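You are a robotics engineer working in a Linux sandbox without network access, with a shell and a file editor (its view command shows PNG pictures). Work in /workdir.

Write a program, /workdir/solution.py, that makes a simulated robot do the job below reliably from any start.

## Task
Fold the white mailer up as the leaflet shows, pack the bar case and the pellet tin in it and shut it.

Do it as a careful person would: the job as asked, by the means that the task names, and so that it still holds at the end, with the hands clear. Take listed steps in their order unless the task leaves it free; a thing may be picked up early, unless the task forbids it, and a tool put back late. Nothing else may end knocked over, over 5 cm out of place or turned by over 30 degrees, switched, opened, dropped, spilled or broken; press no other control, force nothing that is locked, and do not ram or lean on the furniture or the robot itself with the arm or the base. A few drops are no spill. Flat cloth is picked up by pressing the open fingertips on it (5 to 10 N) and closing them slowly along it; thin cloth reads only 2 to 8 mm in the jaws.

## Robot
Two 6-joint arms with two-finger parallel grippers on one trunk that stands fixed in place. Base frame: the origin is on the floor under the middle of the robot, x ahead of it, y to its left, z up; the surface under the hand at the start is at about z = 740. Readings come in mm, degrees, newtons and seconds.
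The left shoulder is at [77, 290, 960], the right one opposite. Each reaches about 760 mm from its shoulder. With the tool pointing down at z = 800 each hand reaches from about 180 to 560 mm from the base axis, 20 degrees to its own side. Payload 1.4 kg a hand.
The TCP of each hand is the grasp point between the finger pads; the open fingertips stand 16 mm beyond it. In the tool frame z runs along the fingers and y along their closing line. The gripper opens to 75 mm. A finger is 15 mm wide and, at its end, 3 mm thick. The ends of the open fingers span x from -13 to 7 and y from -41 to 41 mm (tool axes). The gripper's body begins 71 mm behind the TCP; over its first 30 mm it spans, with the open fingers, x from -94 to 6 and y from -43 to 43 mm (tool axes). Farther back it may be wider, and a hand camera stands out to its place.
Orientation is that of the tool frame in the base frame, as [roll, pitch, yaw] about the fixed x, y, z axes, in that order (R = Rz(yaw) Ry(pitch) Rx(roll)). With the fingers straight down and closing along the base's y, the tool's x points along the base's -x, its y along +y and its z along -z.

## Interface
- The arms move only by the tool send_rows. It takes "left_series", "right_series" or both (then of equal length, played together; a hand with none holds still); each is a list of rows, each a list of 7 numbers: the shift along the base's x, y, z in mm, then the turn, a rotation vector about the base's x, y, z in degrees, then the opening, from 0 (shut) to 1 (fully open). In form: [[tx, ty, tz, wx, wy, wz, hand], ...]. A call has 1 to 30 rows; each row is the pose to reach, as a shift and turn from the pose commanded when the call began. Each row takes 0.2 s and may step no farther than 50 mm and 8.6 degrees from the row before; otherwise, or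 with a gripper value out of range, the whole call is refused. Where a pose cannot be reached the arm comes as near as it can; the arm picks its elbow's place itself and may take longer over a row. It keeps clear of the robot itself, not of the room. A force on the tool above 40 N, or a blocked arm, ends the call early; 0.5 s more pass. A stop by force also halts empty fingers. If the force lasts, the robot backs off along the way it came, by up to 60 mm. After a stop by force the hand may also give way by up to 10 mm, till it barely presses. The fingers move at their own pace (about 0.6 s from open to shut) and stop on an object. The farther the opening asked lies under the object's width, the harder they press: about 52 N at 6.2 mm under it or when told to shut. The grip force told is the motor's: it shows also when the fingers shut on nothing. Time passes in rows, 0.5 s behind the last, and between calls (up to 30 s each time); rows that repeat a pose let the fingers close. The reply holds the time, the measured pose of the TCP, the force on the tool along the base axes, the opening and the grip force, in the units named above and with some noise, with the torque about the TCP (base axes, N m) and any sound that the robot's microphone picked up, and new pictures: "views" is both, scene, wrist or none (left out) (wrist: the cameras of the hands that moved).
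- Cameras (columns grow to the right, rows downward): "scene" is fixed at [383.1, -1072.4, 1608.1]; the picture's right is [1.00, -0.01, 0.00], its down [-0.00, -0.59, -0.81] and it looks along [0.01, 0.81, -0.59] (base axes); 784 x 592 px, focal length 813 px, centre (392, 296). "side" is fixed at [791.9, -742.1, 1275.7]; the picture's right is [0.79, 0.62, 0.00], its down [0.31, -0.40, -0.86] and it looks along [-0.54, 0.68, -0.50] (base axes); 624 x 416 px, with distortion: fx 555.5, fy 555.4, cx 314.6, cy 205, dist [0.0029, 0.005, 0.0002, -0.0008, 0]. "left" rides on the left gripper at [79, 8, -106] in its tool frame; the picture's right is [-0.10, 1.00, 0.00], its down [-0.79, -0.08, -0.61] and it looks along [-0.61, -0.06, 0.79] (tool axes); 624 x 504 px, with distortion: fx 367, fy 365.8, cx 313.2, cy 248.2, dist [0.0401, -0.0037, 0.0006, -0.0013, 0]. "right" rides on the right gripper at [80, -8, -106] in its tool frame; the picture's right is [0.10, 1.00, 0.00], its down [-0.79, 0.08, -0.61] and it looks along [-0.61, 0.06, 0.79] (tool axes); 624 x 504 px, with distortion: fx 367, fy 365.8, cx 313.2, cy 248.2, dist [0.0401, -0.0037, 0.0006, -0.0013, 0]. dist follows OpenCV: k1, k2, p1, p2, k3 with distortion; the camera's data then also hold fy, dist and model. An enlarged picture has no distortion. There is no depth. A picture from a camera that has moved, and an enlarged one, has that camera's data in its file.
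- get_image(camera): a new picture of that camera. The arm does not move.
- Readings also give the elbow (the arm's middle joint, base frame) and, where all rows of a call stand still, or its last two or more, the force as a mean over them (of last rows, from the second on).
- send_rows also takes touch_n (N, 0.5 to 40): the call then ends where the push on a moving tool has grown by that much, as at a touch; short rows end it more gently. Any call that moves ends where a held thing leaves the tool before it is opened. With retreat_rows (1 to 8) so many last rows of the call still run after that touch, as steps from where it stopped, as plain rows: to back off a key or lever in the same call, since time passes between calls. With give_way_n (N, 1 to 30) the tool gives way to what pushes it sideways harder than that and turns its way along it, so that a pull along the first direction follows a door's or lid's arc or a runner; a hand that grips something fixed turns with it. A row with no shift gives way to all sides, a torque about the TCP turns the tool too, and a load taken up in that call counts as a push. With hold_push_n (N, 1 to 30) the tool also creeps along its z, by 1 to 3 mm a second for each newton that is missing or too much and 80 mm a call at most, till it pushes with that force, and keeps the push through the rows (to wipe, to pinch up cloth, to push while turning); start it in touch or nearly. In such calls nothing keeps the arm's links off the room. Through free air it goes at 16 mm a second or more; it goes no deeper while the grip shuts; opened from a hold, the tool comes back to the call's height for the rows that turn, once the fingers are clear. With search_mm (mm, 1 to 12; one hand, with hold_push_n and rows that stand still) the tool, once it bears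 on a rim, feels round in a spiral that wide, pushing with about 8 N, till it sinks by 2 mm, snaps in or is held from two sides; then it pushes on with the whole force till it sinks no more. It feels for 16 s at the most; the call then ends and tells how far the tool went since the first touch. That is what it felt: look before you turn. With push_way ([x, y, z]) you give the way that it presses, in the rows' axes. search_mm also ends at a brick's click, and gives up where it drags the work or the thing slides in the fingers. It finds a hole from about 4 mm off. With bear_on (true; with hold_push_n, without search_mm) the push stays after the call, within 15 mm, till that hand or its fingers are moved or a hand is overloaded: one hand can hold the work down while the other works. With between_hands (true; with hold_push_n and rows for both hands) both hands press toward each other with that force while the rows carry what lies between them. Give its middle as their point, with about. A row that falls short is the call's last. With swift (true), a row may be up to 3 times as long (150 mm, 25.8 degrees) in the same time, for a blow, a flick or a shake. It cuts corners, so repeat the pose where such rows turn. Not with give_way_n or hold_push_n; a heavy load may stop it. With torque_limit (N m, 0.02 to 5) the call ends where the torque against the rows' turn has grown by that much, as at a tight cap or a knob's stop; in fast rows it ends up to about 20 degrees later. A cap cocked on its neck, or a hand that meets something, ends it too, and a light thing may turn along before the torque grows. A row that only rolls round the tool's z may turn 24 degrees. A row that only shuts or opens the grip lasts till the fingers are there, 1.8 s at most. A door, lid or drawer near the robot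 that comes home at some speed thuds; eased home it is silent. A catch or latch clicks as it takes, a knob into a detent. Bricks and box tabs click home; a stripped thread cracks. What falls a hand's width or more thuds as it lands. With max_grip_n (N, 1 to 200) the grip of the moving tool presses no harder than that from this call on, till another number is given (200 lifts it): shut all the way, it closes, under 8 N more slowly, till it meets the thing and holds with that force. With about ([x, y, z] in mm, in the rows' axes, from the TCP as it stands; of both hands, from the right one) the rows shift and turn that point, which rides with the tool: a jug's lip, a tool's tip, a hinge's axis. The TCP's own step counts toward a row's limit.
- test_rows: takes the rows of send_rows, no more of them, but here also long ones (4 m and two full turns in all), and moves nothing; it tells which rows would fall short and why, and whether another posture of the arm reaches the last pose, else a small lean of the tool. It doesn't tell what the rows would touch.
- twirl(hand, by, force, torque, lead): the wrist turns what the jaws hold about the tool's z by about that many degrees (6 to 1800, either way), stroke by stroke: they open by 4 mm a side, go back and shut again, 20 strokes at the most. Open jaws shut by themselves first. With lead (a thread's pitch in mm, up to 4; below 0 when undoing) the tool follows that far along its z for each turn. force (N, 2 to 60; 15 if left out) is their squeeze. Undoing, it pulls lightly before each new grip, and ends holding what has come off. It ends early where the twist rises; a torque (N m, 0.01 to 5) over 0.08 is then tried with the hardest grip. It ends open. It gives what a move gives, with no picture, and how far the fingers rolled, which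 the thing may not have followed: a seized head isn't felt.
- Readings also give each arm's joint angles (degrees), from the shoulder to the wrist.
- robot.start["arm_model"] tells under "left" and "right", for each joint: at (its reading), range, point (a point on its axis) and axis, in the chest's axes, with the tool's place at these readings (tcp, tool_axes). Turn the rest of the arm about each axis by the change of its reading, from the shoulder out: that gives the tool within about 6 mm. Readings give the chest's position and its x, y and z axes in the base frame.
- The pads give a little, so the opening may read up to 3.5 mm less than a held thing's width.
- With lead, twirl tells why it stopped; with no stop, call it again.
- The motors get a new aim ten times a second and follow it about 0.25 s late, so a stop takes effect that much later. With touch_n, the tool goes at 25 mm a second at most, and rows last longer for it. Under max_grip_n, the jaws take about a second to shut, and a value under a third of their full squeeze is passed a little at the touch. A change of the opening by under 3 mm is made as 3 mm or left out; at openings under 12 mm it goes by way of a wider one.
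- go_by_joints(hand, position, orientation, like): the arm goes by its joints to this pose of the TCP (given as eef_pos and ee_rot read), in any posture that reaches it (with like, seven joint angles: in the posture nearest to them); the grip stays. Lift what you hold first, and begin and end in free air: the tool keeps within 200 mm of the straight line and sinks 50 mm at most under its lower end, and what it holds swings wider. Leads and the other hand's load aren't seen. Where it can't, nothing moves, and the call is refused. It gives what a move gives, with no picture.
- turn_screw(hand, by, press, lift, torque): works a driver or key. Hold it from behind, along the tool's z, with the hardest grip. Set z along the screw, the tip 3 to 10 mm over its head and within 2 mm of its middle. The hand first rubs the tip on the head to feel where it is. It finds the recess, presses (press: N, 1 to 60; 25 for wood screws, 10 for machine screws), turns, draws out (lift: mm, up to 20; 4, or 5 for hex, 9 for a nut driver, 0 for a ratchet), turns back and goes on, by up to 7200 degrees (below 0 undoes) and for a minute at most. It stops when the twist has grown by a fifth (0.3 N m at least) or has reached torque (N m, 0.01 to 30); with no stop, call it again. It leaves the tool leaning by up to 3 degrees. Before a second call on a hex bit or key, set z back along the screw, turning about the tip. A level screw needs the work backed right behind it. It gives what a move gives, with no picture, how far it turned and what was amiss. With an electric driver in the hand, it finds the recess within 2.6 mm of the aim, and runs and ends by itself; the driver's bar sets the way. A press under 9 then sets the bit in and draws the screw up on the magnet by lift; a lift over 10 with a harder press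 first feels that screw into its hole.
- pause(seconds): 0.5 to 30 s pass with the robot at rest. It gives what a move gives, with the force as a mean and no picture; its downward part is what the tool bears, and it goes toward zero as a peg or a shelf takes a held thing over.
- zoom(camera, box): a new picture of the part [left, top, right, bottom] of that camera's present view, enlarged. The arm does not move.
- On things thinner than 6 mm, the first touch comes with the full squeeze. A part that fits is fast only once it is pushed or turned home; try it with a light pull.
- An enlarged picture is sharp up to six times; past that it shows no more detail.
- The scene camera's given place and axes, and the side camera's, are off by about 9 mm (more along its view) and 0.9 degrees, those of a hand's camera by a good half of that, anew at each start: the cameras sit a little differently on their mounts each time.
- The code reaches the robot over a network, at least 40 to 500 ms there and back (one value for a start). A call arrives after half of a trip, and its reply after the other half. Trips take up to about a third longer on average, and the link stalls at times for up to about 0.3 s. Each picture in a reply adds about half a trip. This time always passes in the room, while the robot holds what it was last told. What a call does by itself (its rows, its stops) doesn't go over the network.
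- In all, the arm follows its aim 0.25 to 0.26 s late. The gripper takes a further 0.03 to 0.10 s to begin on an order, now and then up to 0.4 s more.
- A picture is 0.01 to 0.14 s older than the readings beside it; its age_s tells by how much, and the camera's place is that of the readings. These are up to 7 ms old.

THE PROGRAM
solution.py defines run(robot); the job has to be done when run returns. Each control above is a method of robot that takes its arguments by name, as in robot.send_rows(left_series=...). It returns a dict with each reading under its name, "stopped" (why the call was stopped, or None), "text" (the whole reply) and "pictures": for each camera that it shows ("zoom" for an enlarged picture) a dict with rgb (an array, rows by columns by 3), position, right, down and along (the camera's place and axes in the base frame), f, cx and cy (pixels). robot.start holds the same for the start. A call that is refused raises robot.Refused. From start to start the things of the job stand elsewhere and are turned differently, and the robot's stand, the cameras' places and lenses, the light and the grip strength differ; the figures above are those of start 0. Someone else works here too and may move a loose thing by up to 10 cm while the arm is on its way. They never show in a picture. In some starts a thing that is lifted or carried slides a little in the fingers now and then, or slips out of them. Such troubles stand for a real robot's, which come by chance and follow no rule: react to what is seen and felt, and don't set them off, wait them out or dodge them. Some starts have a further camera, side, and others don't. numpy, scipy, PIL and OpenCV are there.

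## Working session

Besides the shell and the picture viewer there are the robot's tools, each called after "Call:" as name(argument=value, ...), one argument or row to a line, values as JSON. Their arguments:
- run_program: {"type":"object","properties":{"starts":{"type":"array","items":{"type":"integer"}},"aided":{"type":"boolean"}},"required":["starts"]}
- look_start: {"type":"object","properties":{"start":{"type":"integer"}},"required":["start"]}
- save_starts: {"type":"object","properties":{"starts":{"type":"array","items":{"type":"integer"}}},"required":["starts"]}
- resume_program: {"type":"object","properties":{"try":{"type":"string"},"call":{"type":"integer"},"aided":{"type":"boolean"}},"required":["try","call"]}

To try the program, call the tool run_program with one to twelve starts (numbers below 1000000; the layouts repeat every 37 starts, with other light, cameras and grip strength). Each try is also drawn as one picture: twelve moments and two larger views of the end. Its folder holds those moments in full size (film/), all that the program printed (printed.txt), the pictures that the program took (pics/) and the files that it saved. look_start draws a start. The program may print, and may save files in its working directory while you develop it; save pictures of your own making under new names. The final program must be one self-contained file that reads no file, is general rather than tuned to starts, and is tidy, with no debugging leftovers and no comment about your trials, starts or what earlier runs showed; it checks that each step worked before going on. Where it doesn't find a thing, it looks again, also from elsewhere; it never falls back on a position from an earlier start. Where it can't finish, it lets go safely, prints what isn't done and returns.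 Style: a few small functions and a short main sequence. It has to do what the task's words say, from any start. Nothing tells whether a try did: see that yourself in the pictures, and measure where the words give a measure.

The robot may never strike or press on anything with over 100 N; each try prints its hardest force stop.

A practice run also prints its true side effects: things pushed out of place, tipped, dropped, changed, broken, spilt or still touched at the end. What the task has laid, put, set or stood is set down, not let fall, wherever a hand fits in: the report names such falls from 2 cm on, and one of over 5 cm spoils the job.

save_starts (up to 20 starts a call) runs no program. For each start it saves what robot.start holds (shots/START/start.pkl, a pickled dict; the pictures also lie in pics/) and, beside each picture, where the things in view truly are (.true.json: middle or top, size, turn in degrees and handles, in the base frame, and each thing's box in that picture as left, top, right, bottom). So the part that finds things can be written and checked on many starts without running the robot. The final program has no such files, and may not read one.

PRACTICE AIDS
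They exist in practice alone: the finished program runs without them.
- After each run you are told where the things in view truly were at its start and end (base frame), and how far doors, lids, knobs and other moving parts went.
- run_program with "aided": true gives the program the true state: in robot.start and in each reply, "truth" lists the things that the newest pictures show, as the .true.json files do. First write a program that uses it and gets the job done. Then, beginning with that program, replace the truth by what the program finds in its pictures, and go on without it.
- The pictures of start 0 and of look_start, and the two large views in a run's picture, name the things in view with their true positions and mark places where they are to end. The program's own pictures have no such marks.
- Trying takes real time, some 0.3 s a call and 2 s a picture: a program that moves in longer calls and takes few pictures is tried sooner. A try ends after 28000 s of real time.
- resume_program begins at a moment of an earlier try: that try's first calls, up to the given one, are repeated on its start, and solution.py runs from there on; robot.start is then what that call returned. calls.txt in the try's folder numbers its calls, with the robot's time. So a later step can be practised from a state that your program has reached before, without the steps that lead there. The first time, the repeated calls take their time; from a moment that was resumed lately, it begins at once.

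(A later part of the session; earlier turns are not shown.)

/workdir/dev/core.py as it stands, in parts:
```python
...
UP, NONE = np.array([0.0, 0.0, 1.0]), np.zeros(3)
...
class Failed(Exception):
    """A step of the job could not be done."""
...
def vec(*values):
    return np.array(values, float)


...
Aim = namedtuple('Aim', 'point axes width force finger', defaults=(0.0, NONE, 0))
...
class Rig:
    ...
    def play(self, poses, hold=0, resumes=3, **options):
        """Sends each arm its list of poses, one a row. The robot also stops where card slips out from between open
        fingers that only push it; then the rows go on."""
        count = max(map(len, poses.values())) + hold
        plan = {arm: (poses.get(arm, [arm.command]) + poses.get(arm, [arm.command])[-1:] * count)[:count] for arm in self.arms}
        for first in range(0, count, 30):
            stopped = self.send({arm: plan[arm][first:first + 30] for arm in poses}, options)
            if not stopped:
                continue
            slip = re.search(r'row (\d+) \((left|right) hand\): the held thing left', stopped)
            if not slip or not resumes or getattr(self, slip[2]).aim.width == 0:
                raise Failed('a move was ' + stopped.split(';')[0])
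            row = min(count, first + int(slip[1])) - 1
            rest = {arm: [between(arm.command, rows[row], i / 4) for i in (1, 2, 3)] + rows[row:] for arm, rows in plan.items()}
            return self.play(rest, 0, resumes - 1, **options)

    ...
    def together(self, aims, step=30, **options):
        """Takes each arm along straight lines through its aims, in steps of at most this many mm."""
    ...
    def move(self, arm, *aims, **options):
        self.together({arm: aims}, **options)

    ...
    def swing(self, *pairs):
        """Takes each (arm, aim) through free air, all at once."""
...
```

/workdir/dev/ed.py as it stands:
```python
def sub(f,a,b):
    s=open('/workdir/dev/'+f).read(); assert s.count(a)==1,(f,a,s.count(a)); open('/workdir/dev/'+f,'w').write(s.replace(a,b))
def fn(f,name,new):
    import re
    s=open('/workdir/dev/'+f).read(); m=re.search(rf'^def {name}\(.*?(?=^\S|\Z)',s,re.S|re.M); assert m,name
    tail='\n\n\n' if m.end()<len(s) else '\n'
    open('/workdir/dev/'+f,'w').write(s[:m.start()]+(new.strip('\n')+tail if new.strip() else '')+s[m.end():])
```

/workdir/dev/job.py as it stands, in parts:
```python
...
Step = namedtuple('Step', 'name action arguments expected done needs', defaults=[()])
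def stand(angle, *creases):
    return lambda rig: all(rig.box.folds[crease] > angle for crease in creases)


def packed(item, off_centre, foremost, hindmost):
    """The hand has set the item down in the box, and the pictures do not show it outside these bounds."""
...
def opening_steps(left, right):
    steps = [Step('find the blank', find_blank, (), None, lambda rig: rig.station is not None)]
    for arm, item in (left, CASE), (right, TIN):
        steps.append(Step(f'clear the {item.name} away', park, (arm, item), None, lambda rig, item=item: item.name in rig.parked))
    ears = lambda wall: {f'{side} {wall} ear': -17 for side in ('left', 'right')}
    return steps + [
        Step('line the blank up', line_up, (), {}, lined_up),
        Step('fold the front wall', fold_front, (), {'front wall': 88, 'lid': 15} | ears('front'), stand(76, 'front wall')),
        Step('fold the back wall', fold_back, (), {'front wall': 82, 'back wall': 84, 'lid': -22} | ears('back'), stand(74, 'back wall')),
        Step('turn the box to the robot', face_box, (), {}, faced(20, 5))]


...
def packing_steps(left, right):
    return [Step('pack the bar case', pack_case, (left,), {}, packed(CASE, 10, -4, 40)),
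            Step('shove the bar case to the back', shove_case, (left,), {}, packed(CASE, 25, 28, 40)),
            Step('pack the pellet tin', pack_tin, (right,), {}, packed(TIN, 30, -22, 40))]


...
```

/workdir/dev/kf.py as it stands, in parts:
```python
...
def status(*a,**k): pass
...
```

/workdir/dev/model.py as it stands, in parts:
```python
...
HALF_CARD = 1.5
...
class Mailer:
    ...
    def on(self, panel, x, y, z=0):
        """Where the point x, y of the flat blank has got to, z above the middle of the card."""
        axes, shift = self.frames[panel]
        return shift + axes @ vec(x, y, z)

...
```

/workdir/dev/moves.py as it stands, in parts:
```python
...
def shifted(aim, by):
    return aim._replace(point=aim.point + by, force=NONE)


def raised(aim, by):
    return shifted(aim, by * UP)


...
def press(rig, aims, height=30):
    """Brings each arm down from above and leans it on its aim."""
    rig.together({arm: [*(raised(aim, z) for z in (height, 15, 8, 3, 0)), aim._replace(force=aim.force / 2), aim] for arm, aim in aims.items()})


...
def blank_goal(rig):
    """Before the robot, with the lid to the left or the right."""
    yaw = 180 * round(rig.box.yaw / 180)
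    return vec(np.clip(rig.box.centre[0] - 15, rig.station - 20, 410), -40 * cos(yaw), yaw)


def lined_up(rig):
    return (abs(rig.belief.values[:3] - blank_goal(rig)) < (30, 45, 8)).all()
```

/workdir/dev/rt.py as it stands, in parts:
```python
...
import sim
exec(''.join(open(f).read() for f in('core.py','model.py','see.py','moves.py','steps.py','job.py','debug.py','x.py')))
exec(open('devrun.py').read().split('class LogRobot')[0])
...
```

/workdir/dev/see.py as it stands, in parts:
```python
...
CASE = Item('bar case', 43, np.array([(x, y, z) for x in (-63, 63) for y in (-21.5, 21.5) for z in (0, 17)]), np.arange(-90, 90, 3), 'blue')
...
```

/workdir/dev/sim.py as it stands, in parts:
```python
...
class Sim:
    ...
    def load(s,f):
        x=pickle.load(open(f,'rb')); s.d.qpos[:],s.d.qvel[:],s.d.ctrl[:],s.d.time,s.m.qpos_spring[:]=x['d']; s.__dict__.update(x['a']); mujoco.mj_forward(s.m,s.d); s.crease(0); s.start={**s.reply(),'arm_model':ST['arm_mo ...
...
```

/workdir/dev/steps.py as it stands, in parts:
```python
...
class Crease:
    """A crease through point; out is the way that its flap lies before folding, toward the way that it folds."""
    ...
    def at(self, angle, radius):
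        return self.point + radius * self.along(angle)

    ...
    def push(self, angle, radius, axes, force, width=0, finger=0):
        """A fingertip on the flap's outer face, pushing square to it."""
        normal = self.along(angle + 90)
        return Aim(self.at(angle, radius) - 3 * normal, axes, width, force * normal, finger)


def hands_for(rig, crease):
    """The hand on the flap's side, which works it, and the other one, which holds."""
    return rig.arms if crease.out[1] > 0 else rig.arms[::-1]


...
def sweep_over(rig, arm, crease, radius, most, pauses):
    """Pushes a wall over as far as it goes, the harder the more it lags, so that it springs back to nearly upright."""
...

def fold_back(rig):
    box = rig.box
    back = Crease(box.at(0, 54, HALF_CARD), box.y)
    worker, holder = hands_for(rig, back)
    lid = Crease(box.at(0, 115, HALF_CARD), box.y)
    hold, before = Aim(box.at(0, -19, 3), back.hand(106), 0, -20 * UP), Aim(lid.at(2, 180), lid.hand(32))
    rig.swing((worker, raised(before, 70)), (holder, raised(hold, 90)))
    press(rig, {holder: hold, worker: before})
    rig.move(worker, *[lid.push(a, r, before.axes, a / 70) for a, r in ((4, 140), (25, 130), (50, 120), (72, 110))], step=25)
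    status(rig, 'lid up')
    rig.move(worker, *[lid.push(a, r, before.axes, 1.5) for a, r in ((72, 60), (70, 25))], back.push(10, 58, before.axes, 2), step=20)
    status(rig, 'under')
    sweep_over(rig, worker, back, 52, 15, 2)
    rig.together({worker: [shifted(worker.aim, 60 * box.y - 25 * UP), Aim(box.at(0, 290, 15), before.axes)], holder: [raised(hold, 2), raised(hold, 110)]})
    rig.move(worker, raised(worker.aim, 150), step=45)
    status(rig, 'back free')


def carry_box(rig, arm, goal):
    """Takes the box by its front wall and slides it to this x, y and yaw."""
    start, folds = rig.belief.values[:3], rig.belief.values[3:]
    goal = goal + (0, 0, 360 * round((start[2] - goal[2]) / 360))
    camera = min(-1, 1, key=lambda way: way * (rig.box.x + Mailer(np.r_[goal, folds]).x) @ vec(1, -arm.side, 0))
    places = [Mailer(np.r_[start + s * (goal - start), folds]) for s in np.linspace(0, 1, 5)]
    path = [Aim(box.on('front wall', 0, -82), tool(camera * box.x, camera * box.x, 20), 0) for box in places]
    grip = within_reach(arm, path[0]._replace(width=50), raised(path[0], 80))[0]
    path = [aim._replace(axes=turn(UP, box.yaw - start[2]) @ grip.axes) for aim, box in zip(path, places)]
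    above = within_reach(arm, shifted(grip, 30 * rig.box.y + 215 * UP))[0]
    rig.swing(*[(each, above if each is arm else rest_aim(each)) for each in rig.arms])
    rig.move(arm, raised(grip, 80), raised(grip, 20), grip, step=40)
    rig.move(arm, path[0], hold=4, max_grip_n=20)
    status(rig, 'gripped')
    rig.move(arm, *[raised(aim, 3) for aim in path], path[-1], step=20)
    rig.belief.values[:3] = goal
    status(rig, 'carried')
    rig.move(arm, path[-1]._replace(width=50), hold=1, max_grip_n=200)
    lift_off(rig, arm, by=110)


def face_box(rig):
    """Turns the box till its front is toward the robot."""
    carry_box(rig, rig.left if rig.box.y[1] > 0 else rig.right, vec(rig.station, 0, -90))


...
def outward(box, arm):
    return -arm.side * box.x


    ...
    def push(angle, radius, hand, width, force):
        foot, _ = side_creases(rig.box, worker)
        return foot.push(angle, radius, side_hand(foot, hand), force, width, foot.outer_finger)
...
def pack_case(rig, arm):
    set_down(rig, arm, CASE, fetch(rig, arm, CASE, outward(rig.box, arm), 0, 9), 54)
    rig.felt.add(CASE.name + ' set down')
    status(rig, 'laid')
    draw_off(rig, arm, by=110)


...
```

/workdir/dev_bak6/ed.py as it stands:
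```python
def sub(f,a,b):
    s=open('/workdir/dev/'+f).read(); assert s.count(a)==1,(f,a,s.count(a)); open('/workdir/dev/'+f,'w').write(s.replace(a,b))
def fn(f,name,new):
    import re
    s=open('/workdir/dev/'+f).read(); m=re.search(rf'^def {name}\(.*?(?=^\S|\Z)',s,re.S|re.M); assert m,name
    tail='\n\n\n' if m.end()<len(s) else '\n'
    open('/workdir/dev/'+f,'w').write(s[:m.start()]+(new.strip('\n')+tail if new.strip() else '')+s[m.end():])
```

```bash
cd /workdir/dev; python3 - <<'E'
import pickle,numpy as np
L=pickle.load(open('/workdir/runs/036_start6/log.pkl','rb'))[0]
for n,k,r,c in L:
    if (81<=c<=85 or 96<=c<=101) and n=='send_rows':
        print(c,[(h,len(k[h+'_series'])) for h in('left','right') if h+'_series' in k],*[f"{h[0]} {np.round(r[h+'_eef_pos'])} F{np.round(r[h+'_ft_force'])} T{r[h+'_torque']}" for h in('left','right')], np.round(r['left_joint angles']))
        if r['stopped']: print('   ',[l[:260] for l in r['text'].split('\n') if not l.startswith(('left_','right_','clock','chest'))])
E
grep -h "^Trying" ../runs/03[0-6]*/printed.txt | sed 's/(the readings.*//' | sort | uniq -c | cut -c1-190
```

```text
81 [('left', 14), ('right', 14)] l [358.  83. 844.] F[ 1. -1. -0.] T[-0.04, 0.02, 0.01] r [ 356. -258.  816.] F[-2.  1.  1.] T[-0.04, -0.03, 0.03] [27. 32.  0. 97. 47. 77. 29.]
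82 [('left', 10), ('right', 10)] l [359.  86. 754.] F[-1.  1. 22.] T[-0.09, -0.13, 0.0] r [ 358. -258.  746.] F[-1. -0.  1.] T[0.01, 0.02, 0.02] [ 27.  42.   0. 103.  31.  79.  29.]
83 [('right', 10)] l [359.  86. 754.] F[ 1.  1. 22.] T[-0.06, -0.15, 0.02] r [ 355. -112.  852.] F[ 0. -3.  1.] T[0.02, -0.05, 0.02] [ 27.  42.   0. 103.  31.  78.  29.]
84 [('right', 6)] l [357.  83. 758.] F[0. 0. 1.] T[0.01, -0.04, 0.03] r [354. -74. 758.] F[-1.  1. -1.] T[0.03, 0.1, -0.02] [ 27.  42.   0. 102.  32.  77.  29.]
    ["right joints allow a turn about the tool's z of: [90.0, -150.0]", 'stops so far: 1, the hardest at 40 N', 'stopped in row 6 (left hand): the force on the tool passed its limit at 40 N (the readings are from after the stop); the commanded pose is now the measured one']
85 [('right', 2)] l [358.  83. 758.] F[-0.  1.  2.] T[-0.01, 0.03, -0.02] r [355. -73. 761.] F[ 1.  0. -0.] T[0.06, 0.0, 0.03] [ 27.  42.   0. 102.  32.  77.  29.]
96 [('right', 5)] l [350. 170. 756.] F[-0.  2. 26.] T[-0.08, -0.04, -0.06] r [334.  23. 779.] F[ 0. -6. -3.] T[-0.04, 0.0, -0.01] [ 16.  37.   0. 112.  31.  78.  14.]
97 [('right', 4)] l [350. 170. 756.] F[-0.  2. 26.] T[-0.1, -0.07, 0.01] r [334.  46. 811.] F[ 0. -3. -1.] T[-0.06, 0.03, -0.03] [ 16.  37.   0. 112.  31.  78.  14.]
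98 [('right', 4)] l [350. 170. 756.] F[-0. -0. 24.] T[-0.07, -0.05, 0.02] r [335.  86. 826.] F[-0. -4.  1.] T[0.0, -0.07, 0.01] [ 16.  37.   0. 112.  31.  78.  14.]
99 [('right', 4)] l [351. 168. 756.] F[ 1.  0. -0.] T[0.02, -0.04, -0.02] r [336.  95. 826.] F[ 1. -1.  2.] T[0.01, -0.01, -0.02] [ 15.  37.   0. 112.  30.  76.  14.]
    ["right joints allow a turn about the tool's z of: [60.0, -170.0]", 'the left forearm leant on something, up to 17 N', 'stops so far: 2, the hardest at 40 N', 'stopped in row 4 (left hand): the arm was blocked (hand on something outside); the commanded pose is now the measured one']
100 [('right', 2)] l [347. 170. 759.] F[-0.  1.  1.] T[-0.04, 0.03, 0.02] r [333.  91. 821.] F[-0. -2. -0.] T[0.03, -0.01, -0.01] [ 16.  37.   0. 112.  32.  77.  14.]
101 [('right', 5)] l [349. 170. 758.] F[-1.  0. -0.] T[0.0, 0.05, -0.01] r [335.  58. 885.] F[-0.  0. -0.] T[0.01, 0.0, 0.01] [ 16.  37.   0. 112.  31.  77.  14.]
      1 Trying to clear the bar case away, a move was stopped: stopped in row 12 (left hand): the held thing left the tool; the commanded pose is now the measured one.
      1 Trying to clear the bar case away, a move was stopped: stopped in row 4 (left hand): the held thing left the tool; the commanded pose is now the measured one.
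      1 Trying to clear the bar case away, a move was stopped: stopped in row 6 (left hand): the held thing left the tool; the commanded pose is now the measured one.
      1 Trying to clear the pellet tin away, a move was stopped: stopped in row 3 (right hand): the held thing left the tool; the commanded pose is now the measured one.
      4 Trying to clear the pellet tin away, the right arm fell short of its aim.
      1 Trying to fold the back wall, a move was stopped in row 4 (left hand): the arm was blocked (hand on something outside).
      1 Trying to fold the back wall, a move was stopped in row 6 (left hand): the force on the tool passed its limit at 40 N 
      3 Trying to fold the left ears, a move was stopped: stopped in row 5 (left hand): the force on the tool passed its limit at 40 N 
      4 Trying to fold the left ears, a move was stopped: stopped in row 8 (left hand): the force on the tool passed its limit at 40 N 
      1 Trying to fold the left side wall, a move was stopped in row 1 (right hand): the force on the tool passed its limit at 40 N 
      1 Trying to fold the left side wall, a move was stopped: stopped in row 10 (left hand): the held thing left the tool; the commanded pose is now the measured one.
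      1 Trying to fold the left side wall, a move was stopped: stopped in row 11 (left hand): the held thing left the tool; the commanded pose is now the measured one.
      9 Trying to fold the left side wall, the inner wall does not go down.
      1 Trying to fold the right lid wing, a move was stopped: stopped in row 6 (left hand): the force on the tool passed its limit at 40 N 
      1 Trying to fold the right lid wing, a move was stopped: stopped in row 9 (left hand): the force on the tool passed its limit at 40 N 
      1 Trying to fold the right lid wing, the right hand cannot reach [314. -80. 860.].
      1 Trying to fold the right lid wing, the right hand cannot reach [375. -57. 861.].
      1 Trying to fold the right side wall, a move was stopped in row 1 (left hand): the force on the tool passed its limit at 40 N 
      1 Trying to fold the right side wall, a move was stopped: stopped in row 1 (left hand): the force on the tool passed its limit at 40 N 
      1 Trying to fold the right side wall, a move was stopped: stopped in row 1 (right hand): the held thing left the tool; the commanded pose is now the measured one.
      1 Trying to fold the right side wall, a move was stopped: stopped in row 4 (right hand): the force on the tool passed its limit at 40 N 
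      2 Trying to fold the right side wall, a move was stopped: stopped in row 4 (right hand): the held thing left the tool; the commanded pose is now the measured one.
     19 Trying to fold the right side wall, the inner wall does not go down.
      2 Trying to line the blank up, a move was stopped: stopped in row 5 (right hand): the force on the tool passed its limit at 40 N 
      1 Trying to line the blank up, the right hand cannot reach [ 558. -279.  790.].
      1 Trying to line the blank up, the right hand cannot reach [ 559. -280.  790.].
      1 Trying to line the blank up, the right hand cannot reach [ 559. -281.  790.].
      1 Trying to line the blank up, the right hand cannot reach [ 560. -281.  790.].
      1 Trying to pack the pellet tin, a move was stopped in row 4 (right hand): the held thing left the tool.
      1 Trying to pack the pellet tin, a move was stopped in row 6 (right hand): the held thing left the tool.
      1 Trying to shut the lid, a move was stopped: stopped in row 10 (right hand): the held thing left the tool; the commanded pose is now the measured one.
      1 Trying to shut the lid, a move was stopped: stopped in row 3 (right hand): the held thing left the tool; the commanded pose is now the measured one.
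      6 Trying to shut the lid, the lid does not come down.
```

```bash
cd /workdir/dev; for s in 36 10 21 28 31 34 35 29 13; do echo $s $(awk '/^seen/{n++} /^==/{if(n>1) printf "%s x%d  ", $3, n; n=0}' ../runs/036_start$s/status.txt); done; awk '/do\(rig,2\)/{p=1} /do\(rig,5\)/{p=0} p' ../runs/036_start31/status.txt | cut -c1-190 | grep -v "^caught"
```

```text
36
10 do(rig,11) x2
21 do(rig,13) x2
28
31
34 do(rig,11) x2
35
29
13
== 44 do(rig,2)
pinched: at337,-176,-5 | L 89,216,0 e 0,2,0 F -2,-2,-4 | R -1,-107,1 e -3,-6,1 F 1,4,-4
carried: box 340,-40,360 | at328,-51,-2 | L 95,213,-1 e 6,-0,-1 F -2,1,-3 | R -1,-112,2 e -3,-11,2 F 1,4,-5
seen: box 338,-44,359 | | R 4,-103,255 e 0,1,-0 F 0,0,-0
== 55 do(rig,3)
pushed: | L -0,271,-2 e -0,-4,0 F -0,-9,-4 | R -2,17,4 e -2,-3,1 F -0,1,-26
carried: lid48 TF8 | L -0,214,122 e -0,0,-2 F -0,-6,-4
gap: lid17 TF1 | L 1,227,159 e 1,2,-0 F 1,-0,0 | R -1,22,64 e -1,2,1 F 0,-1,1
tipped: at326,-46,-1 tilt14 lid15 | L -1,166,1 e -1,1,-2 F -1,-0,-6 | R 37,-140,4 e 2,-1,-0 F 0,-0,0
dropped: at327,-44,0 tilt5 | L -0,22,61 e -0,-0,-2 F 0,-0,-1 | R 33,-96,5 e -2,0,0 F 0,-0,0
held: tilt0 FW13 LOW1 ROW1 | L -2,26,-2 e -2,4,-5 F -0,-2,-23 | R 33,-97,1 e -2,-2,-3 F -0,1,1
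swept 142 5.6: FW138 LFE-5 LOW-0 RFE-5 ROW0 | R 35,-17,31 e 0,-5,5 F 2,5,-7
held: FW152 LFE-49 RFE-49 | R 35,-14,27 e -0,-3,0 F 0,8,-14
front free: FW91 LFE-26 RFE-26 | L -1,82,93 e -0,-0,0 F -2,1,0 | R 35,-141,134 e -1,0,1 F 1,-1,0
seen: box 340,-39,361 FW91 lid15 RFE-26 LFE-26 | | R -2,-113,256 e 1,0,1 F 0,0,-0
== 79 do(rig,4)
lid up: FW84 BW12 lid56 | L 1,153,106 e 1,1,1 F -0,-3,0 | R -0,-20,3 e -0,-1,0 F -0,1,-24
under: at327,-45,0 FW83 BW4 lid52 | L -0,119,10 e -0,7,1 F 1,-4,0
swept 141 6.7: LBE-6 BW138 RBE-6 lid-39 TF-1 | L -3,6,40 e -3,-2,14 F 2,-8,-10
held: FW81 LBE-28 BW147 RBE-28 lid-53 | L -4,3,35 e -4,-6,7 F 1,-8,-17
back free: LBE-14 BW84 RBE-14 lid-19 | R -1,-17,114 e -1,2,1 F -0,-0,-0
astray ['RLW', 'lid'] 353 395: | R -2,-103,255 e 0,1,0 F 1,1,-0
seen: box 341,-40,361 FW81 BW84 lid-19 RFE-26 RBE-13 LFE-26 LBE-13 |
```

```bash
cd /workdir/dev; awk '/do\(rig,10\)/{p=1} /do\(rig,12\)/{p=0} p' ../runs/036_start10/status.txt | cut -c1-200 | sed 's/FW[0-9]* BW.*LIW[0-9]*//'; awk '/do\(rig,10\)/{p=1} /do\(rig,12\)/{p=0} p' ../runs/036_start34/status.txt | cut -c1-200| sed 's/FW[0-9]* BW.*LIW[0-9]*//';  awk '/do\(rig,12\)/{p=1} /do\(rig,13\)/{p=0} p' ../runs/036_start21/status.txt | cut -c1-200| sed 's/FW[0-9]* BW.*LIW[0-9]*//'; python3 - <<'E'
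import re
t=[(float(l.split()[1]),l.split()[0],l.split()[3]) for l in open('/workdir/runs/036_start31/calls.txt') if re.match(r'\d',l)]
print([(b[1],b[2],round(b[0]-a[0])) for a,b in zip(t,t[1:]) if b[0]-a[0]>9])
E
```

```text
== 180 do(rig,10)
bar case [377. 482.  14.] [380.  481.   14.1]:
fetched: @b-8,14,86,-1 | L 2,12,86 e 2,3,1 F 2,1,1 w42
laid: at344,4,-90 tilt4 lid-18 @b-10,12,9,0 t4 | L 2,10,10 e 2,1,3 F -0,0,-2 w54
astray ['FW', 'LFE'] 330 319: at347,6,-92 tilt0 @b-10,10,10,0
seen: box 360,11,269  |
packed [-11.  10.   0.]:
fetched: at344,-10,-98 lid-20 @b-12,12,36,2 | L -7,11,33 e 4,0,2 F 0,0,2 w44
laid: at350,-11,-97 @b-5,13,10,1 | L 3,11,7 e 3,2,0 F 0,1,-0 w54
astray ['FW', 'LFE'] 312 320: at351,-11,-97 @b-5,10,10,2
seen: box 364,-6,264  | | R 130,31,257 e -0,2,2 F -1,2,0
packed [-5. 12.  3.]:
== 208 do(rig,11)
packed [-5. 12.  3.]:
before: | L 2,-30,8 e 2,2,0 F 0,-0,-1
shoved: at350,-10,-96 FW88 @b-5,32,10,0 | L 0,-19,11 e 0,-3,3 F 0,-1,-3 w42
seen: box 363,-5,265  | FW89
packed [-3. 30.  0.]:
== 181 do(rig,10)
bar case [375. 475. -58.] [378.  476.  -57.9]:
bar case [453. 494. -66.] [458.  495.  -65.1]:
fetched: @b-8,9,84,1 | L -3,8,80 e -3,-1,-5 F 1,1,1 w42
laid: at364,7,-90 BW88 @b-11,5,10,1 | L -3,7,8 e -3,-2,1 F 1,2,-3 w54
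seen: box 353,6,269  | BW89 @b-11,6,10,1
packed [-11.   6.   0.]:
fetched: at363,0,-93 LLW10 @b-11,3,30,3 | L -12,2,27 e -1,-4,-4 F 0,0,1 w42
laid: at364,1,-93 @b-1,7,10,3 | L -3,6,7 e -3,-3,0 F 1,1,-1 w54
seen: box 353,-0,267  |
packed [-0.  7.  3.]:
== 218 do(rig,11)
packed [-0.  7.  3.]:
before: at363,1,-93 @b-2,7,10,3 | L 1,-33,8 e 1,-1,-0 F -1,-0,-1
shoved: at357,3,-91 FW86 @b0,31,11,0 | L -1,-24,9 e -1,-8,1 F 0,2,-2 w42
seen: box 347,2,269  | FW89 @b0,31,10,0
packed [ 0. 31.  0.]:
== 206 do(rig,12)
pellet tin [ 378. -478.    0.] [ 379. -476.    0.]:
trouble: | R 234,6,23 e 34,22,4 F -0,-0,-1 w15
seen: box 364,9,269  |
pellet tin [ 397. -318.    0.] [ 400. -313.    0.]:
fetched: @p5,-16,85 | R 0,-17,85 e 0,-1,-0 F -2,1,1 w51
in: at363,18,-90 @p4,-17,11 | R 0,-13,11 e 0,1,1 F -1,0,-0 w51
laid: @p5,-18,10 | R 1,-14,9 e 1,-0,2 F -0,1,-0 w66
astray ['BW', 'lid'] 272 273:
seen: box 368,9,268  |
packed [  5. -19.   0.]:
[('74', 'pause', 29), ('91', 'pause', 29), ('92', 'pause', 29), ('281', 'pause', 21)]
```

```bash
cd /workdir/dev; for f in ../runs/03[46]*/status.txt; do echo $(basename $(dirname $f) | cut -c1-3,10-) $(awk '/do\(rig,10\)/{p=1} /do\(rig,11\)/{p=0} p' $f | grep -m3 "^bar case\|^fetched\|^laid" | sed 's/bar case \[.*\] \[\(.*\)\]:.*/[\1]/; s/ F .*//; s/at[-0-9,]* //; s/[A-Za-z]*W[0-9]* //g' | tr -s ' '); done | cut -c1-170
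```

```text
03412 [379. 478. -54.] fetched: @b-3,17,87,0 | L 0,14,86 e 0,5,1 laid: lid-18 @b-3,11,10,1 | L 0,10,9 e 0,1,2
03417 [380. 475. 51.9] fetched: @b-8,9,85,0 | L -1,8,84 e -1,-1,-1 laid: @b-9,8,9,0 | L -1,7,9 e -1,-2,2
0342 [377. 479. -48.] fetched: @b-2,9,84,0 | L -3,6,82 e -3,-3,-3 laid: @b-3,6,10,1 | L -2,5,7 e -2,-4,0
03422 [376. 480. 7.2] fetched: @b-6,8,85,0 | L -0,7,83 e -0,-2,-2 laid: LWT80 @b-8,7,10,0 | L -2,6,5 e -2,-3,-2
03425 [378. 477. -40.2] fetched: @b-1,11,86,0 | L -2,9,83 e -2,-0,-2 laid: @b-3,9,10,1 | L -3,7,8 e -3,-2,1
03433 [380. 479. -3.9] fetched: @b-6,10,88,0 | L -1,7,85 e -1,-2,0 laid: tilt2 @b-8,9,10,0 | L -2,7,8 e -2,-2,1
03436
03442 [380. 480. -17.1] [394. 513. -18.9] fetched: @b-3,12,87,0 | L -0,9,86 e -0,0,1
0346
0347 [382. 484. 63.] fetched: @b-10,7,84,1 | L -4,7,82 e -4,-2,-3 laid: @b-12,5,10,0 | L -4,7,8 e -4,-2,1
03610 [380. 481. 14.1] fetched: @b-8,14,86,-1 | L 2,12,86 e 2,3,1 laid: tilt4 lid-18 @b-10,12,9,0 t4 | L 2,10,10 e 2,1,3
03613 [375. 475. 53.1] fetched: @b-6,12,86,0 | L -3,10,83 e -3,0,-2 laid: tilt2 lid-16 @b-6,9,10,1 | L -3,7,7 e -3,-2,0
03621 [373. 478. 35.1] fetched: @b-3,19,84,-1 | L 4,16,89 e 4,7,4 laid: tilt4 lid-18 @b-3,13,9,2 t4 | L 3,14,11 e 3,5,4
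03628 [380. 478. -12.] fetched: @b2,12,86,0 | L -2,8,81 e -2,-1,-4 laid: @b1,10,10,0 | L -2,7,7 e -2,-2,-0
03629 [375. 474. 55.8] fetched: @b6,9,80,0 | L 5,8,83 e 5,-1,-2 laid: tilt2 @b4,9,9,0 | L 5,7,9 e 5,-2,2
03631 [379. 482. -78.] fetched: @b7,18,86,1 | L 5,15,88 e 5,7,3 laid: tilt4 lid-18 @b6,12,9,4 t4 | L 3,12,8 e 2,3,1
03634 [378. 476. -57.9] [458. 495. -65.1] fetched: @b-8,9,84,1 | L -3,8,80 e -3,-1,-5
03635 [383. 482. 44.1] fetched: @b-8,9,84,0 | L -1,7,82 e -1,-2,-3 laid: tilt2 @b-9,9,10,0 | L -1,6,8 e -1,-3,1
03636 [376. 475. 72.] fetched: @b-5,10,88,0 | L -0,8,85 e -0,-1,-0 laid: @b-8,7,10,1 | L -2,6,7 e -2,-3,0
0366
```

```bash
cd /workdir/dev; export OMP_NUM_THREADS=1; python3 - <<'E'
from ed import *
sub('core.py','''        """Sends each arm its list of poses, one a row. The robot also stops where card slips out from between open
        fingers that only push it; then the rows go on."""
''','''        """Sends each arm its list of poses, one a row. The robot also stops where card slips out from between open
        fingers that only push it, or where a jolt reaches the hand that holds still; then the rows go on."""
''')
sub('core.py','''            slip = re.search(r'row (\\d+) \\((left|right) hand\\): the held thing left', stopped)
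            if not slip or not resumes or getattr(self, slip[2]).aim.width == 0:
                raise Failed('a move was ' + stopped.split(';')[0])
            row = min(count, first + int(slip[1])) - 1
''','''            stop = re.search(r'row (\\d+) \\((left|right) hand\\): the (held thing left|force on the tool)', stopped)
            hand = stop and getattr(self, stop[2])
            if not (stop and resumes and (hand.aim.width > 0 if 'held' in stop[3] else hand not in poses)):
                raise Failed('a move was ' + stopped.split(';')[0])
            row = min(count, first + int(stop[1])) - 1
''')
fn('steps.py','fold_back','''def fold_back(rig):
    """Raises the lid, so that a finger gets under the back wall, and sweeps that over."""
    box = rig.box
    back, lid = (Crease(box.at(0, y, HALF_CARD), box.y) for y in (54, 115))
    worker, holder = hands_for(rig, back)
    hold, before = Aim(box.at(0, -19, 3), back.hand(106), 0, -14 * UP), Aim(lid.at(2, 180), lid.hand(32))
    rig.swing((worker, raised(before, 70)), (holder, raised(hold, 90)))
    press(rig, {holder: hold, worker: before})
    if box.folds['back wall'] < 20:
        rig.move(worker, *[lid.push(a, r, before.axes, a / 70) for a, r in ((4, 140), (25, 130), (50, 120), (72, 110))], step=25)
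        status(rig, 'lid up')
        rig.move(worker, *[lid.push(a, r, before.axes, 1.5) for a, r in ((72, 60), (70, 25))], step=20)
    rig.move(worker, back.push(10, 58, before.axes, 2), step=20)
    status(rig, 'under')
    rig.move(holder, hold._replace(force=-20 * UP))
    sweep_over(rig, worker, back, 52, 15, 2)
    rig.together({worker: [shifted(worker.aim, 60 * box.y - 25 * UP), Aim(box.at(0, 290, 15), before.axes)], holder: [raised(hold, 2), raised(hold, 110)]})
    rig.move(worker, raised(worker.aim, 150), step=45)
    status(rig, 'back free')
''')
sub('steps.py','''def carry_box(rig, arm, goal):
    """Takes the box by its front wall and slides it to this x, y and yaw."""
''','''def carry_box(rig, goal):
    """Takes the box by its front wall and slides it to this x, y and yaw."""
    arm = rig.left if rig.box.y[1] > 0 else rig.right
''')
sub('steps.py',"carry_box(rig, rig.left if rig.box.y[1] > 0 else rig.right, vec(rig.station, 0, -90))","carry_box(rig, vec(rig.station, 0, -90))")
sub('steps.py',"outward(rig.box, arm), 0, 9), 54)","outward(rig.box, arm), 4, 7), 54)")
sub('job.py',"packed(CASE, 10, -4, 40)","packed(CASE, 14, -4, 40)")
sub('job.py','''    return steps + [
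''','''    in_line = Step('bring the blank back into line', lambda rig: carry_box(rig, blank_goal(rig)), (), {},
                   lambda rig: rig.box.folds['front wall'] < 45 or lined_up(rig))
    return steps + [
''')
sub('job.py',"stand(76, 'front wall')),","stand(76, 'front wall'), (in_line,)),")
sub('job.py',"stand(74, 'back wall')),","stand(74, 'back wall'), (in_line,)),")
E
(timeout 560 python3 rt.py 348,206,179,front_wall=80,back_wall=55,lid=26 t1 "setattr(rig,'station',360);do(rig,5);do(rig,6)" 2>&1 | cut -c1-170 > /tmp/k1.txt & timeout 560 python3 rt.py 348,-40,0,front_wall=88,lid=15 t2 "setattr(rig,'station',360);do(rig,5)" 2>&1 | cut -c1-170 > /tmp/k2.txt; wait); cat /tmp/k1.txt /tmp/k2.txt
```

```text
gripped: box 348,206,179 FW80 BW55 lid26 | at347,189,180 FW89 BW53 lid26 | L 11,-123,189 e 1,1,-1 F -2,-1,0 | R 0,-64,33 e 0,-6,4 F 1,2,-1 ('hands', (3, 8.0, 'left finger
carried: box 340,40,180 FW80 BW55 lid26 | at362,21,-158 FW85 BW50 | R 0,-60,30 e 0,-1,1 F -0,2,-2 ('hands', (7, 10.8, 'left finger-1 1', 'right j5'))
astray ['BW', 'FW', 'LBE', 'LFE', 'LLW', 'LOW', 'RBE', 'RFE', 'RLW', 'ROW', 'TF', 'lid'] -239 -89: at362,-2,-153 FW80 BW53 | L -1,-124,256 e -1,1,1 F -0,0,2
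met 106/488:
seen: box 361,0,207 FW81 BW53 lid25 | | R 80,111,256 e -1,-0,1 F -1,1,2
gripped: at362,2,-153 FW89 BW52 | R 2,-55,26 e 2,3,-4 F 1,0,-0 w3
carried: box 346,40,180 FW81 BW53 lid25 | at350,44,-180 tilt2 FW88 | R -1,-58,28 e -1,-0,-1 F -1,-3,-1 w3
seen: box 350,45,180 FW81 BW51 lid27 | tilt0 FW80 BW53 | L 2,-116,256 e -0,1,1 F -1,0,2
under: | L 0,-20,3 e 0,-1,-0 F 1,1,-17 | R 1,106,19 e 1,-6,11 F 4,-1,2
swept 141 8.8: at350,45,-180 BW142 lid-44 RBE-7 LBE-7 | R -2,11,37 e -2,3,10 F -4,-11,-12 left j5 x tuck flap left rail x lid
held: BW145 lid-48 RBE-10 LBE-10 | R -2,9,35 e -2,0,7 F -3,-12,-18 left rail x lid
back free: at351,49,-179 BW79 lid-22 RBE-0 LBE-0 | L -2,-18,116 e -2,1,3 F -1,1,1 left rail x lid
seen: box 350,49,181 FW80 BW78 lid-21 | | L -2,-118,257 e -0,1,2 F -2,-1,2
gripped: at351,50,-180 FW89 | R 1,-55,25 e 1,3,-5 F 2,2,-0 w3
carried: box 360,0,270 FW80 BW78 lid-21 | at359,1,-90 tilt3 FW87 BW76 | R 0,-56,29 e 0,2,0 F 1,-0,-2 w3
seen: box 357,1,270 FW78 BW79 lid-22 | tilt0 FW80 BW79
lid up: box 348,-40,0 FW88 lid15 | at348,-40,-0 FW88 BW9 lid60 | L 0,153,105 e 0,1,-0 F -3,-4,0 | R -1,-19,4 e -1,0,1 F -0,-1,-17
under: at348,-40,0 BW8 lid49 | L -1,116,8 e -1,4,-1 F 1,-6,-1 left rail x lid left rail x tuck flap
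swept 140 8.1: at348,-41,-0 BW142 lid-44 RBE-7 LBE-7 | L 0,9,39 e 0,0,13 F 4,-10,-12 left rail x lid right j5 x tuck flap right rail x lid
held: BW145 lid-50 RBE-10 LBE-10 | L 0,6,36 e 0,-3,9 F 4,-12,-18 | R -1,-21,4 e -1,-2,1 F -0,1,-23 right finger 2 x front wall1 right rail x lid
back free: at349,-46,-0 BW79 lid-20 RBE-0 LBE-0 | R 4,-20,116 e 4,-1,3 F 1,1,1 right j5 x tuck flap right rail x lid
seen: box 349,-45,-0 FW88 BW78 lid-20 | | R 0,-97,256 e 1,0,1 F 0,2,2
```

```bash
cd /workdir/dev; export OMP_NUM_THREADS=1; python3 - <<'E'
from ed import *
sub('steps.py',"arm = rig.left if rig.box.y[1] > 0 else rig.right","arm = rig.left if rig.box.at(0, 150)[1] > 0 else rig.right")
E
(timeout 560 python3 rt.py 348,206,179,front_wall=80,back_wall=55,lid=26 t1 "setattr(rig,'station',360);do(rig,5)" 2>&1 | cut -c1-170 | head -4 > /tmp/k1.txt & timeout 560 python3 rt.py 348,-130,3,front_wall=88,lid=15 t2 "setattr(rig,'station',360);do(rig,5)" 2>&1 | cut -c1-170 | head -4 > /tmp/k2.txt; wait); cat /tmp/k1.txt /tmp/k2.txt; cat see.py
```

```text
gripped: box 348,206,179 FW80 BW55 lid26 | at347,170,180 FW80 BW53 lid26 | L 2,-60,27 e 2,-1,-2 F 1,-1,-1
carried: box 340,40,180 FW80 BW55 lid26 | at347,28,-173 FW83 BW49 | L 0,-59,29 e 0,0,-0 F -0,1,-2
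astray ['BW', 'FW', 'LBE', 'LFE', 'LLW', 'LOW', 'RBE', 'RFE', 'RLW', 'ROW', 'TF', 'lid'] -172 212: at347,3,-173 FW80 BW53 | L -0,-124,256 e -0,0,1 F -1,-1,2
seen: box 346,7,186 FW83 BW58 lid4 TF-3 RFE9 RBE16 RLW15 LBE17 LLW4 |
gripped: box 348,-130,3 FW88 lid15 | at349,-132,3 FW98 lid14 | L -1,-52,24 e -1,3,-6 F -2,2,-0 w3 | R -19,-199,189 e -1,-0,-1 F -1,-0,-2
carried: box 340,-40,0 FW88 lid15 | at340,-43,-1 tilt2 FW97 | L -1,-53,29 e -1,2,-1 F 0,2,-2 w3
seen: box 339,-44,-1 FW89 lid14 | tilt0 FW88 | R 2,-97,255 e -0,2,0 F 1,0,2
lid up: BW9 lid60 | L -0,153,105 e -0,1,-1 F -3,-4,0 | R -1,-19,3 e -1,0,-0 F -1,-1,-17


# ---------------------------------------------------------------- seeing

def sample(image, pixels):
    if pixels.size == 0:
        return pixels[..., 0]
    return cv2.remap(image, np.float32(pixels), None, cv2.INTER_LINEAR)


class View:
    """A picture, sorted into white card, wooden table and black robot, and the camera that took it."""

    def __init__(self, picture, arm=None):
        self.lens, self.arm = picture, arm
        self.eye, self.axes = vec(*picture['position']), np.transpose([picture[k] for k in ('right', 'down', 'along')])
        self.given = self.eye, self.axes
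        self.rgb = cv2.GaussianBlur(np.float32(picture['rgb']), (0, 0), 0.8) + 1
        red, blue = self.rgb[..., 0], self.rgb[..., 2]
        self.light, self.pale = np.log(blue), np.log(blue / red)
        self.card = np.float32((blue > 0.77 * red) & (red > 70))
        self.wood = np.float32((blue < 0.73 * red) & (red > 70))
        self.blue = np.float32((blue > 1.5 * red) & (blue > 45))
        dark = cv2.morphologyEx(np.float32((self.rgb.max(2) < 70) & (red < blue + 13)), cv2.MORPH_OPEN, np.ones((11, 11)))
        self.clear = 1 - cv2.dilate(dark, np.ones((7, 7)))

    def project(self, points):
        local = (points - self.eye) @ self.axes
        x, y = (np.clip(local[..., i] / np.maximum(local[..., 2], 1), -1.5, 1.5) for i in (0, 1))
        k1, k2, p1, p2, k3 = np.zeros(5) if self.lens.get('dist') is None else self.lens['dist']
        r = x * x + y * y
        radial = 1 + k1 * r + k2 * r ** 2 + k3 * r ** 3
        x, y = x * radial + 2 * p1 * x * y + p2 * (r + 2 * x * x), y * radial + p1 * (r + 2 * y * y) + 2 * p2 * x * y
        return np.stack([self.lens['f'] * x + self.lens['cx'], self.lens.get('fy', self.lens['f']) * y + self.lens['cy']], -1)

    def gradient(self, points, directions):
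        """How many pixels each point moves along its direction in the picture for a mm along x, y and z."""
        return np.column_stack([((self.project(points + e) - self.project(points - e)) * directions).sum(1) / 2 for e in np.eye(3)])

    def from_above(self, image, centre, cells, cell, height=0):
        """The image laid on a level square grid round centre; rows go along y and columns along x."""
        x, y = np.meshgrid(*[np.arange(-cells, cells + 1.0) * cell] * 2)
        return sample(image, self.project(np.dstack([x + centre[0], y + centre[1], 0 * x + TABLE + height])))

    def edges(self, box, wanted=None):
        """Points of the mailer where bright card should give way to something darker, with their pixels and ways out."""
        panels, points, out, cut = (column if wanted is None else column[wanted[EDGES[0]]] for column in EDGES)
        axes, shifts = (np.array(part)[panels] for part in zip(*box.frames.values()))
        points, out = shifts + np.einsum('nij,nj->ni', axes, points), np.einsum('nij,nj->ni', axes, out)
        distance = np.linalg.norm(self.eye - points, axis=1)
        sight = (self.eye - points) / distance[:, None]
        facing, end_on = (axes[..., 2] * sight).sum(1), (out * sight).sum(1)
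        face = np.sign(facing)[:, None] * axes[..., 2]
        points, across = points + HALF_CARD * face, out * abs(facing)[:, None] - face * end_on[:, None]
        pixels = self.project(points)
        normals = (self.project(points + np.cross(out, face)) - pixels) @ [[0, 1], [-1, 0]]
        normals *= np.sign(((self.project(points + across) - pixels) * normals).sum(1))[:, None]
        normals /= np.linalg.norm(normals, axis=1)[:, None] + 1e-9
        cut = cut & (2 * HALF_CARD * end_on * self.lens['f'] / distance > 1.5)
        outline = (abs(facing) > 0.2) & (box.cover(self.eye, points + 5 * across) < -999)
        use = (cut | outline) & (sample(self.clear, pixels[None])[0] > 0.99) & (box.cover(self.eye, points + 0.5 * (face + out)) < 0)
        return panels[use], points[use], pixels[use], normals[use]

    def nearest_edges(self, pixels, normals, reach):
        """For each pixel, how far along its normal the card ends, and whether it does end within reach."""
        steps = np.arange(-reach - 0.5, reach + 0.6, 0.5)
        starts = [pixels + along * normals @ [[0, 1], [-1, 0]] for along in (-2.5, 0, 2.5)]
        line = lambda image, by: sum(sample(image, start[:, None] + (steps + by)[:, None] * normals[:, None]) for start in starts) / 3
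        drop = np.maximum(line(self.light, -1) - line(self.light, 1), 1.3 * (line(self.pale, -1) - line(self.pale, 1)))
        on_card = np.clip(1 + 3 * (line(self.pale, -2) + 0.26), 0, 1)
        score = np.minimum(drop, 0.5 + drop / 9) * on_card * line(self.clear, 3) * np.exp(-0.5 * (steps / reach) ** 2)
        rows, best = np.arange(len(pixels)), score[:, 1:-1].argmax(1) + 1
        before, peak, after = (drop[rows, best + i] for i in (-1, 0, 1))
        return steps[best] + 0.25 * np.clip((after - before) / (2 * peak - before - after + 1e-6), -2, 2), score[rows, best] > 0.1

    def fingertips(self, guesses):
        """The pixels of the ends of the dark fingers, which point up in a hand's picture."""
        found = []
        for column, row in guesses.astype(int) - 36:
            window = cv2.resize(self.rgb[row:row + 84, column:column + 72, 0], None, fx=4, fy=4, interpolation=cv2.INTER_CUBIC)
            count, parts = cv2.connectedComponents(np.uint8(window < np.percentile(window, (5, 70)).mean()))
            rows, columns = np.nonzero(parts == 1 + np.bincount(parts[-1], minlength=count + 1)[1:].argmax())
            if len(rows) == 0 or rows.min() == 0:
                return np.full((2, 2), np.nan)
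            found.append((column + columns[rows < rows.min() + 14].mean() / 4 - 0.4, row + rows.min() / 4 - 0.4))
        return np.array(found)


def match_shape(view, evidence, centre, height, solids, yaws, reach, cell):
    """Slides and turns a shape, given as convex solids about centre, over a view of the level at this height.
    Gives the x, y and yaw where the evidence is for it inside and against it just outside, and how well it fits."""
    origin, best = vec(centre[0], centre[1], TABLE), (-np.inf, None)
    cells, slack = int(max(np.linalg.norm(solid, axis=1).max() for solid in solids) * 1.2 / cell) + 8, int(reach / cell)
    evidence = view.from_above(evidence, centre, cells + slack, cell, height)
    for yaw in yaws:
        shape, band = np.zeros((2 * cells + 1,) * 2, np.float32), np.ones((11, 11))
        for solid in solids:
            rays = origin + solid @ turn(UP, yaw).T - view.eye
            shadow = view.eye - origin + rays * (TABLE + height - view.eye[2]) / np.minimum(rays[:, 2:], -10)
            cv2.fillConvexPoly(shape, cv2.convexHull(np.int32(16 * (shadow[:, :2] / cell + cells))), 1, shift=4)
        shape = 2 * shape - cv2.dilate(shape, band) - 0.7 * cv2.erode(shape, band)
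        _, score, _, found = cv2.minMaxLoc(cv2.matchTemplate(evidence, shape, cv2.TM_CCORR) / abs(shape).sum())
        if score > best[0]:
            best = score, np.r_[origin[:2] + (np.array(found) - slack) * cell, yaw]
    return best


def match_mailer(view, values, turns, reach):
    box = Mailer(np.r_[0, 0, 0, values[3:]])
    panels = [np.array([box.on(name, *corner) - box.centre for corner in panel[3]]) for name, panel in PANELS.items()]
    return match_shape(view, view.card - view.wood, values, 0, panels, values[2] + turns, reach, 4)


class Belief:
    """What the hands' pictures have shown so far. A Kalman filter over the mailer's place and folds and, for each arm,
    its joint offsets, the error in its camera's mount and the camera's wobble in the present picture."""

    PLACE, BOX = np.arange(3), np.arange(3 + len(HINGES))
    ARM = {'left': len(BOX) + np.arange(18).reshape(3, 6), 'right': len(BOX) + np.arange(18, 36).reshape(3, 6)}

    def __init__(self):
        arm = np.repeat([1.2, 2.5, 4, 0.5, 1, 1], 3)
        self.spread = np.diag(np.r_[np.full(len(self.BOX), 0.1), arm, arm] ** 2)
        self.values = np.zeros(len(self.spread))

    def forget(self, indices, values, doubt):
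        self.values[indices] = values
        self.spread[indices], self.spread[:, indices] = 0, 0
        self.spread[indices, indices] = np.square(doubt)

    def place_camera(self, view):
        """Puts the camera of a hand's view where it is believed to be; gives the hand's TCP, axes and Jacobian."""
        arm, (eye, camera) = view.arm, view.given
        arm.offsets, mount, wobble = self.values[self.ARM[arm.name]]
        read_at, read_axes, _ = arm.forward(arm.joints)
        at, axes, jacobian = arm.forward(arm.joints + arm.offsets)
        view.axes = axes @ read_axes.T @ camera @ from_rotvec((mount + wobble)[3:])
        view.eye = at + axes @ read_axes.T @ (eye + camera @ (mount + wobble)[:3] - read_at)
        return at, axes, jacobian

    def slopes(self, view, points, directions, panels=None):
        """How each point's pixel moves along its direction with each value. Points without panels ride with the hand."""
        joints, mount, wobble = self.ARM[view.arm.name]
        gradients, slopes = view.gradient(points, directions), np.zeros((len(points), len(self.values)))
        about = lambda pivot: np.radians(np.cross(points - pivot, gradients))
        slopes[:, mount] = -np.hstack([gradients @ view.axes, about(view.eye) @ view.axes])
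        if panels is not None:
            (tcp, _, jacobian), box = self.place_camera(view), Mailer(self.values)
            folds = np.column_stack([about(pivot) @ axis for pivot, axis in box.hinges]) * MOVES_WITH[panels]
            slopes[:, self.BOX] = np.hstack([gradients[:, :2], about(box.centre)[:, 2:], folds])
            slopes[:, joints] = -np.radians(gradients) @ jacobian[:3] - about(tcp) @ jacobian[3:]
            slopes[:, wobble] = slopes[:, mount]
        return slopes

    def begin(self, view):
        """Takes up a new view, and learns how the camera sits on the hand from the ends of the open fingers."""
        self.forget(self.ARM[view.arm.name][2], 0, np.repeat([0.5, 0.12], 3))
        tcp, axes, _ = self.place_camera(view)
        tips = np.array([tcp + axes @ vec(7, way * (view.arm.width / 2 + 2), 16) for way in (-1, 1)])
        misses = view.fingertips(view.project(tips)) - view.project(tips)
        if abs(misses[0] - misses[1]).max() < 20 and np.linalg.norm(misses) < 4 + 30 * self.spread[(self.ARM[view.arm.name][1, 2],) * 2] ** 0.5:
            slopes = self.slopes(view, np.repeat(tips, 2, 0), np.tile(np.eye(2), (2, 1))) / 1.5
            self.spread = np.linalg.inv(np.linalg.inv(self.spread) + slopes.T @ slopes)
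            self.values += self.spread @ slopes.T @ misses.ravel() / 1.5
        self.place_camera(view)

    def update(self, views, guess, reaches):
        """Fits all values to the edges in these views, from this guess at them, looking ever less far for the edges."""
        prior, certainty, self.values = self.values, np.linalg.inv(self.spread), guess.copy()
        for reach in reaches:
            information, pull, scale = certainty.copy(), certainty @ (prior - self.values), max(1.5, reach / 2)
            for view in views:
                self.place_camera(view)
                panels, points, pixels, normals = view.edges(Mailer(self.values))
                misses, found = view.nearest_edges(pixels, normals, reach)
                weights = found / (1 + (misses / scale) ** 2) ** 2 / (1.5 * scale) ** 2
                slopes = self.slopes(view, points, normals, panels)
                information += slopes.T * weights @ slopes
                pull += slopes.T @ (weights * misses)
            self.values += np.linalg.solve(information, pull)
        self.spread = np.linalg.inv(information)
        for view in views:
            self.place_camera(view)


def support(views, values, reach=2, wanted=None):
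    """For each panel, how many edge points the views should show and how many of them they do show."""
    box, counts = Mailer(values), np.zeros((2, len(PANELS)))
    for view in views:
        panels, _, pixels, normals = view.edges(box, wanted)
        counts += [np.bincount(panels, weights, len(PANELS)) for weights in (None, view.nearest_edges(pixels, normals, reach)[1])]
    return counts


def merit(views, values, reach=2, wanted=None):
    sought, met = support(views, values, reach, wanted).sum(1)
    return met - 0.4 * sought


def scan_folds(views, values, indices, reach=3):
    """The values with each of these folds, one after another, at the angle that the views bear out best."""
    values = values.copy()
    for index, limits in ((i, limits) for i in indices for kind, limits in FOLD_RANGES.items() if HINGES[i - 3].endswith(kind)):
        usual, angles, scores = values[index], np.arange(*limits, reach + 1), []
        for values[index] in angles:
            scores.append(merit(views, values, reach, MOVES_WITH[:, index - 3]) - 0.12 * abs(values[index] - usual))
        values[index] = angles[np.argmax(scores)]
    return values


def table_edge(views):
    """How far ahead of the robot the wood begins."""
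    wood = sum(view.from_above(view.wood, (400, 0), 120, 4) for view in views)
    counts = (wood > 0.5).sum(0)[120::-1]
    return 400 - 4 * np.argmax(counts < 0.2 * counts[:10].mean())


Item = namedtuple('Item', 'name width solid turns colour')
CASE = Item('bar case', 43, np.array([(x, y, z) for x in (-63, 63) for y in (-21.5, 21.5) for z in (0, 17)]), np.arange(-90, 90, 3), 'blue')
TIN = Item('pellet tin', 52, np.array([26 * heading(a) + 17 * UP for a in range(0, 360, 10)]), np.zeros(1), 'card')


def match_item(view, item, centre, reach, box):
    """The x, y and yaw at which a view shows the item, or None. The mailer is blotted out."""
    evidence = getattr(view, item.colour) - view.wood
    for name, panel in PANELS.items():
        cv2.fillPoly(evidence, [np.int32(view.project(np.array([box.on(name, *corner) for corner in panel[3]])))], 0)
    score, place = match_shape(view, evidence, centre, 17, [item.solid], item.turns, reach, 3)
    if score > (0.45 if item is CASE else 0.6):
        return match_shape(view, evidence, place, 17, [item.solid], place[2] + item.turns[::6] / 20, 8, 1)[1]


def match_packed(views, item, box):
    """The x, y and yaw of the item in the box's own frame, if both views show it there alike; else None."""
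    places = []
    for view in views:
        rest = 1 - cv2.morphologyEx(np.float32(view.pale > 0.3), cv2.MORPH_CLOSE, np.ones((45, 45)))
        evidence = 1 - 2 * rest
        if item is TIN:  # it differs from the shaded floor only by its brightness
            around = cv2.GaussianBlur(view.light * rest, (0, 0), 12) / (cv2.GaussianBlur(rest, (0, 0), 12) + 1e-6)
            evidence = np.clip(8 * (view.light - around), -1, 1) * rest
        opening = np.int32(view.project(np.array([box.at(x, y, 62) for x, y in both_halves([(90, -52), (90, 58)], x=-1)])))
        evidence *= cv2.fillPoly(0 * evidence, [opening], 1)
        score, place = match_shape(view, evidence, box.centre, 20, [item.solid * (1, 1, 0) + 20 * UP], box.yaw + item.turns[abs(item.turns) < 35], 60, 1.5)
        if score > 0.45:
            places.append(np.r_[(place - box.centre)[:2] @ box.axes[:2, :2], place[2] - box.yaw])
    if len(places) == 2 and abs(places[0] - places[1]).max() < 12:
        return np.mean(places, 0)
```

```bash
cd /workdir/dev; python3 - <<'E'
import pickle,glob,collections
C=collections.defaultdict(list)
for f in glob.glob('/workdir/runs/03[46]_*/log.pkl'):
    for n,k,r,c in pickle.load(open(f,'rb'))[0]:
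        if n=='send_rows' and k.get('max_grip_n') in(20,30):
            for h in 'left','right':
                if h+'_series' in k: C[(k['max_grip_n'],len(k[h+'_series']))].append(r[h+'_gripper_width'])
for k,v in sorted(C.items()): print(k,len(v),min(v),sorted(v)[len(v)//2],max(v))
E
```

```text
(20, 6) 52 0.0 6.5 8.2
(30, 5) 53 2.2 2.3 2.5
(30, 6) 34 2.2 2.4 2.5
```

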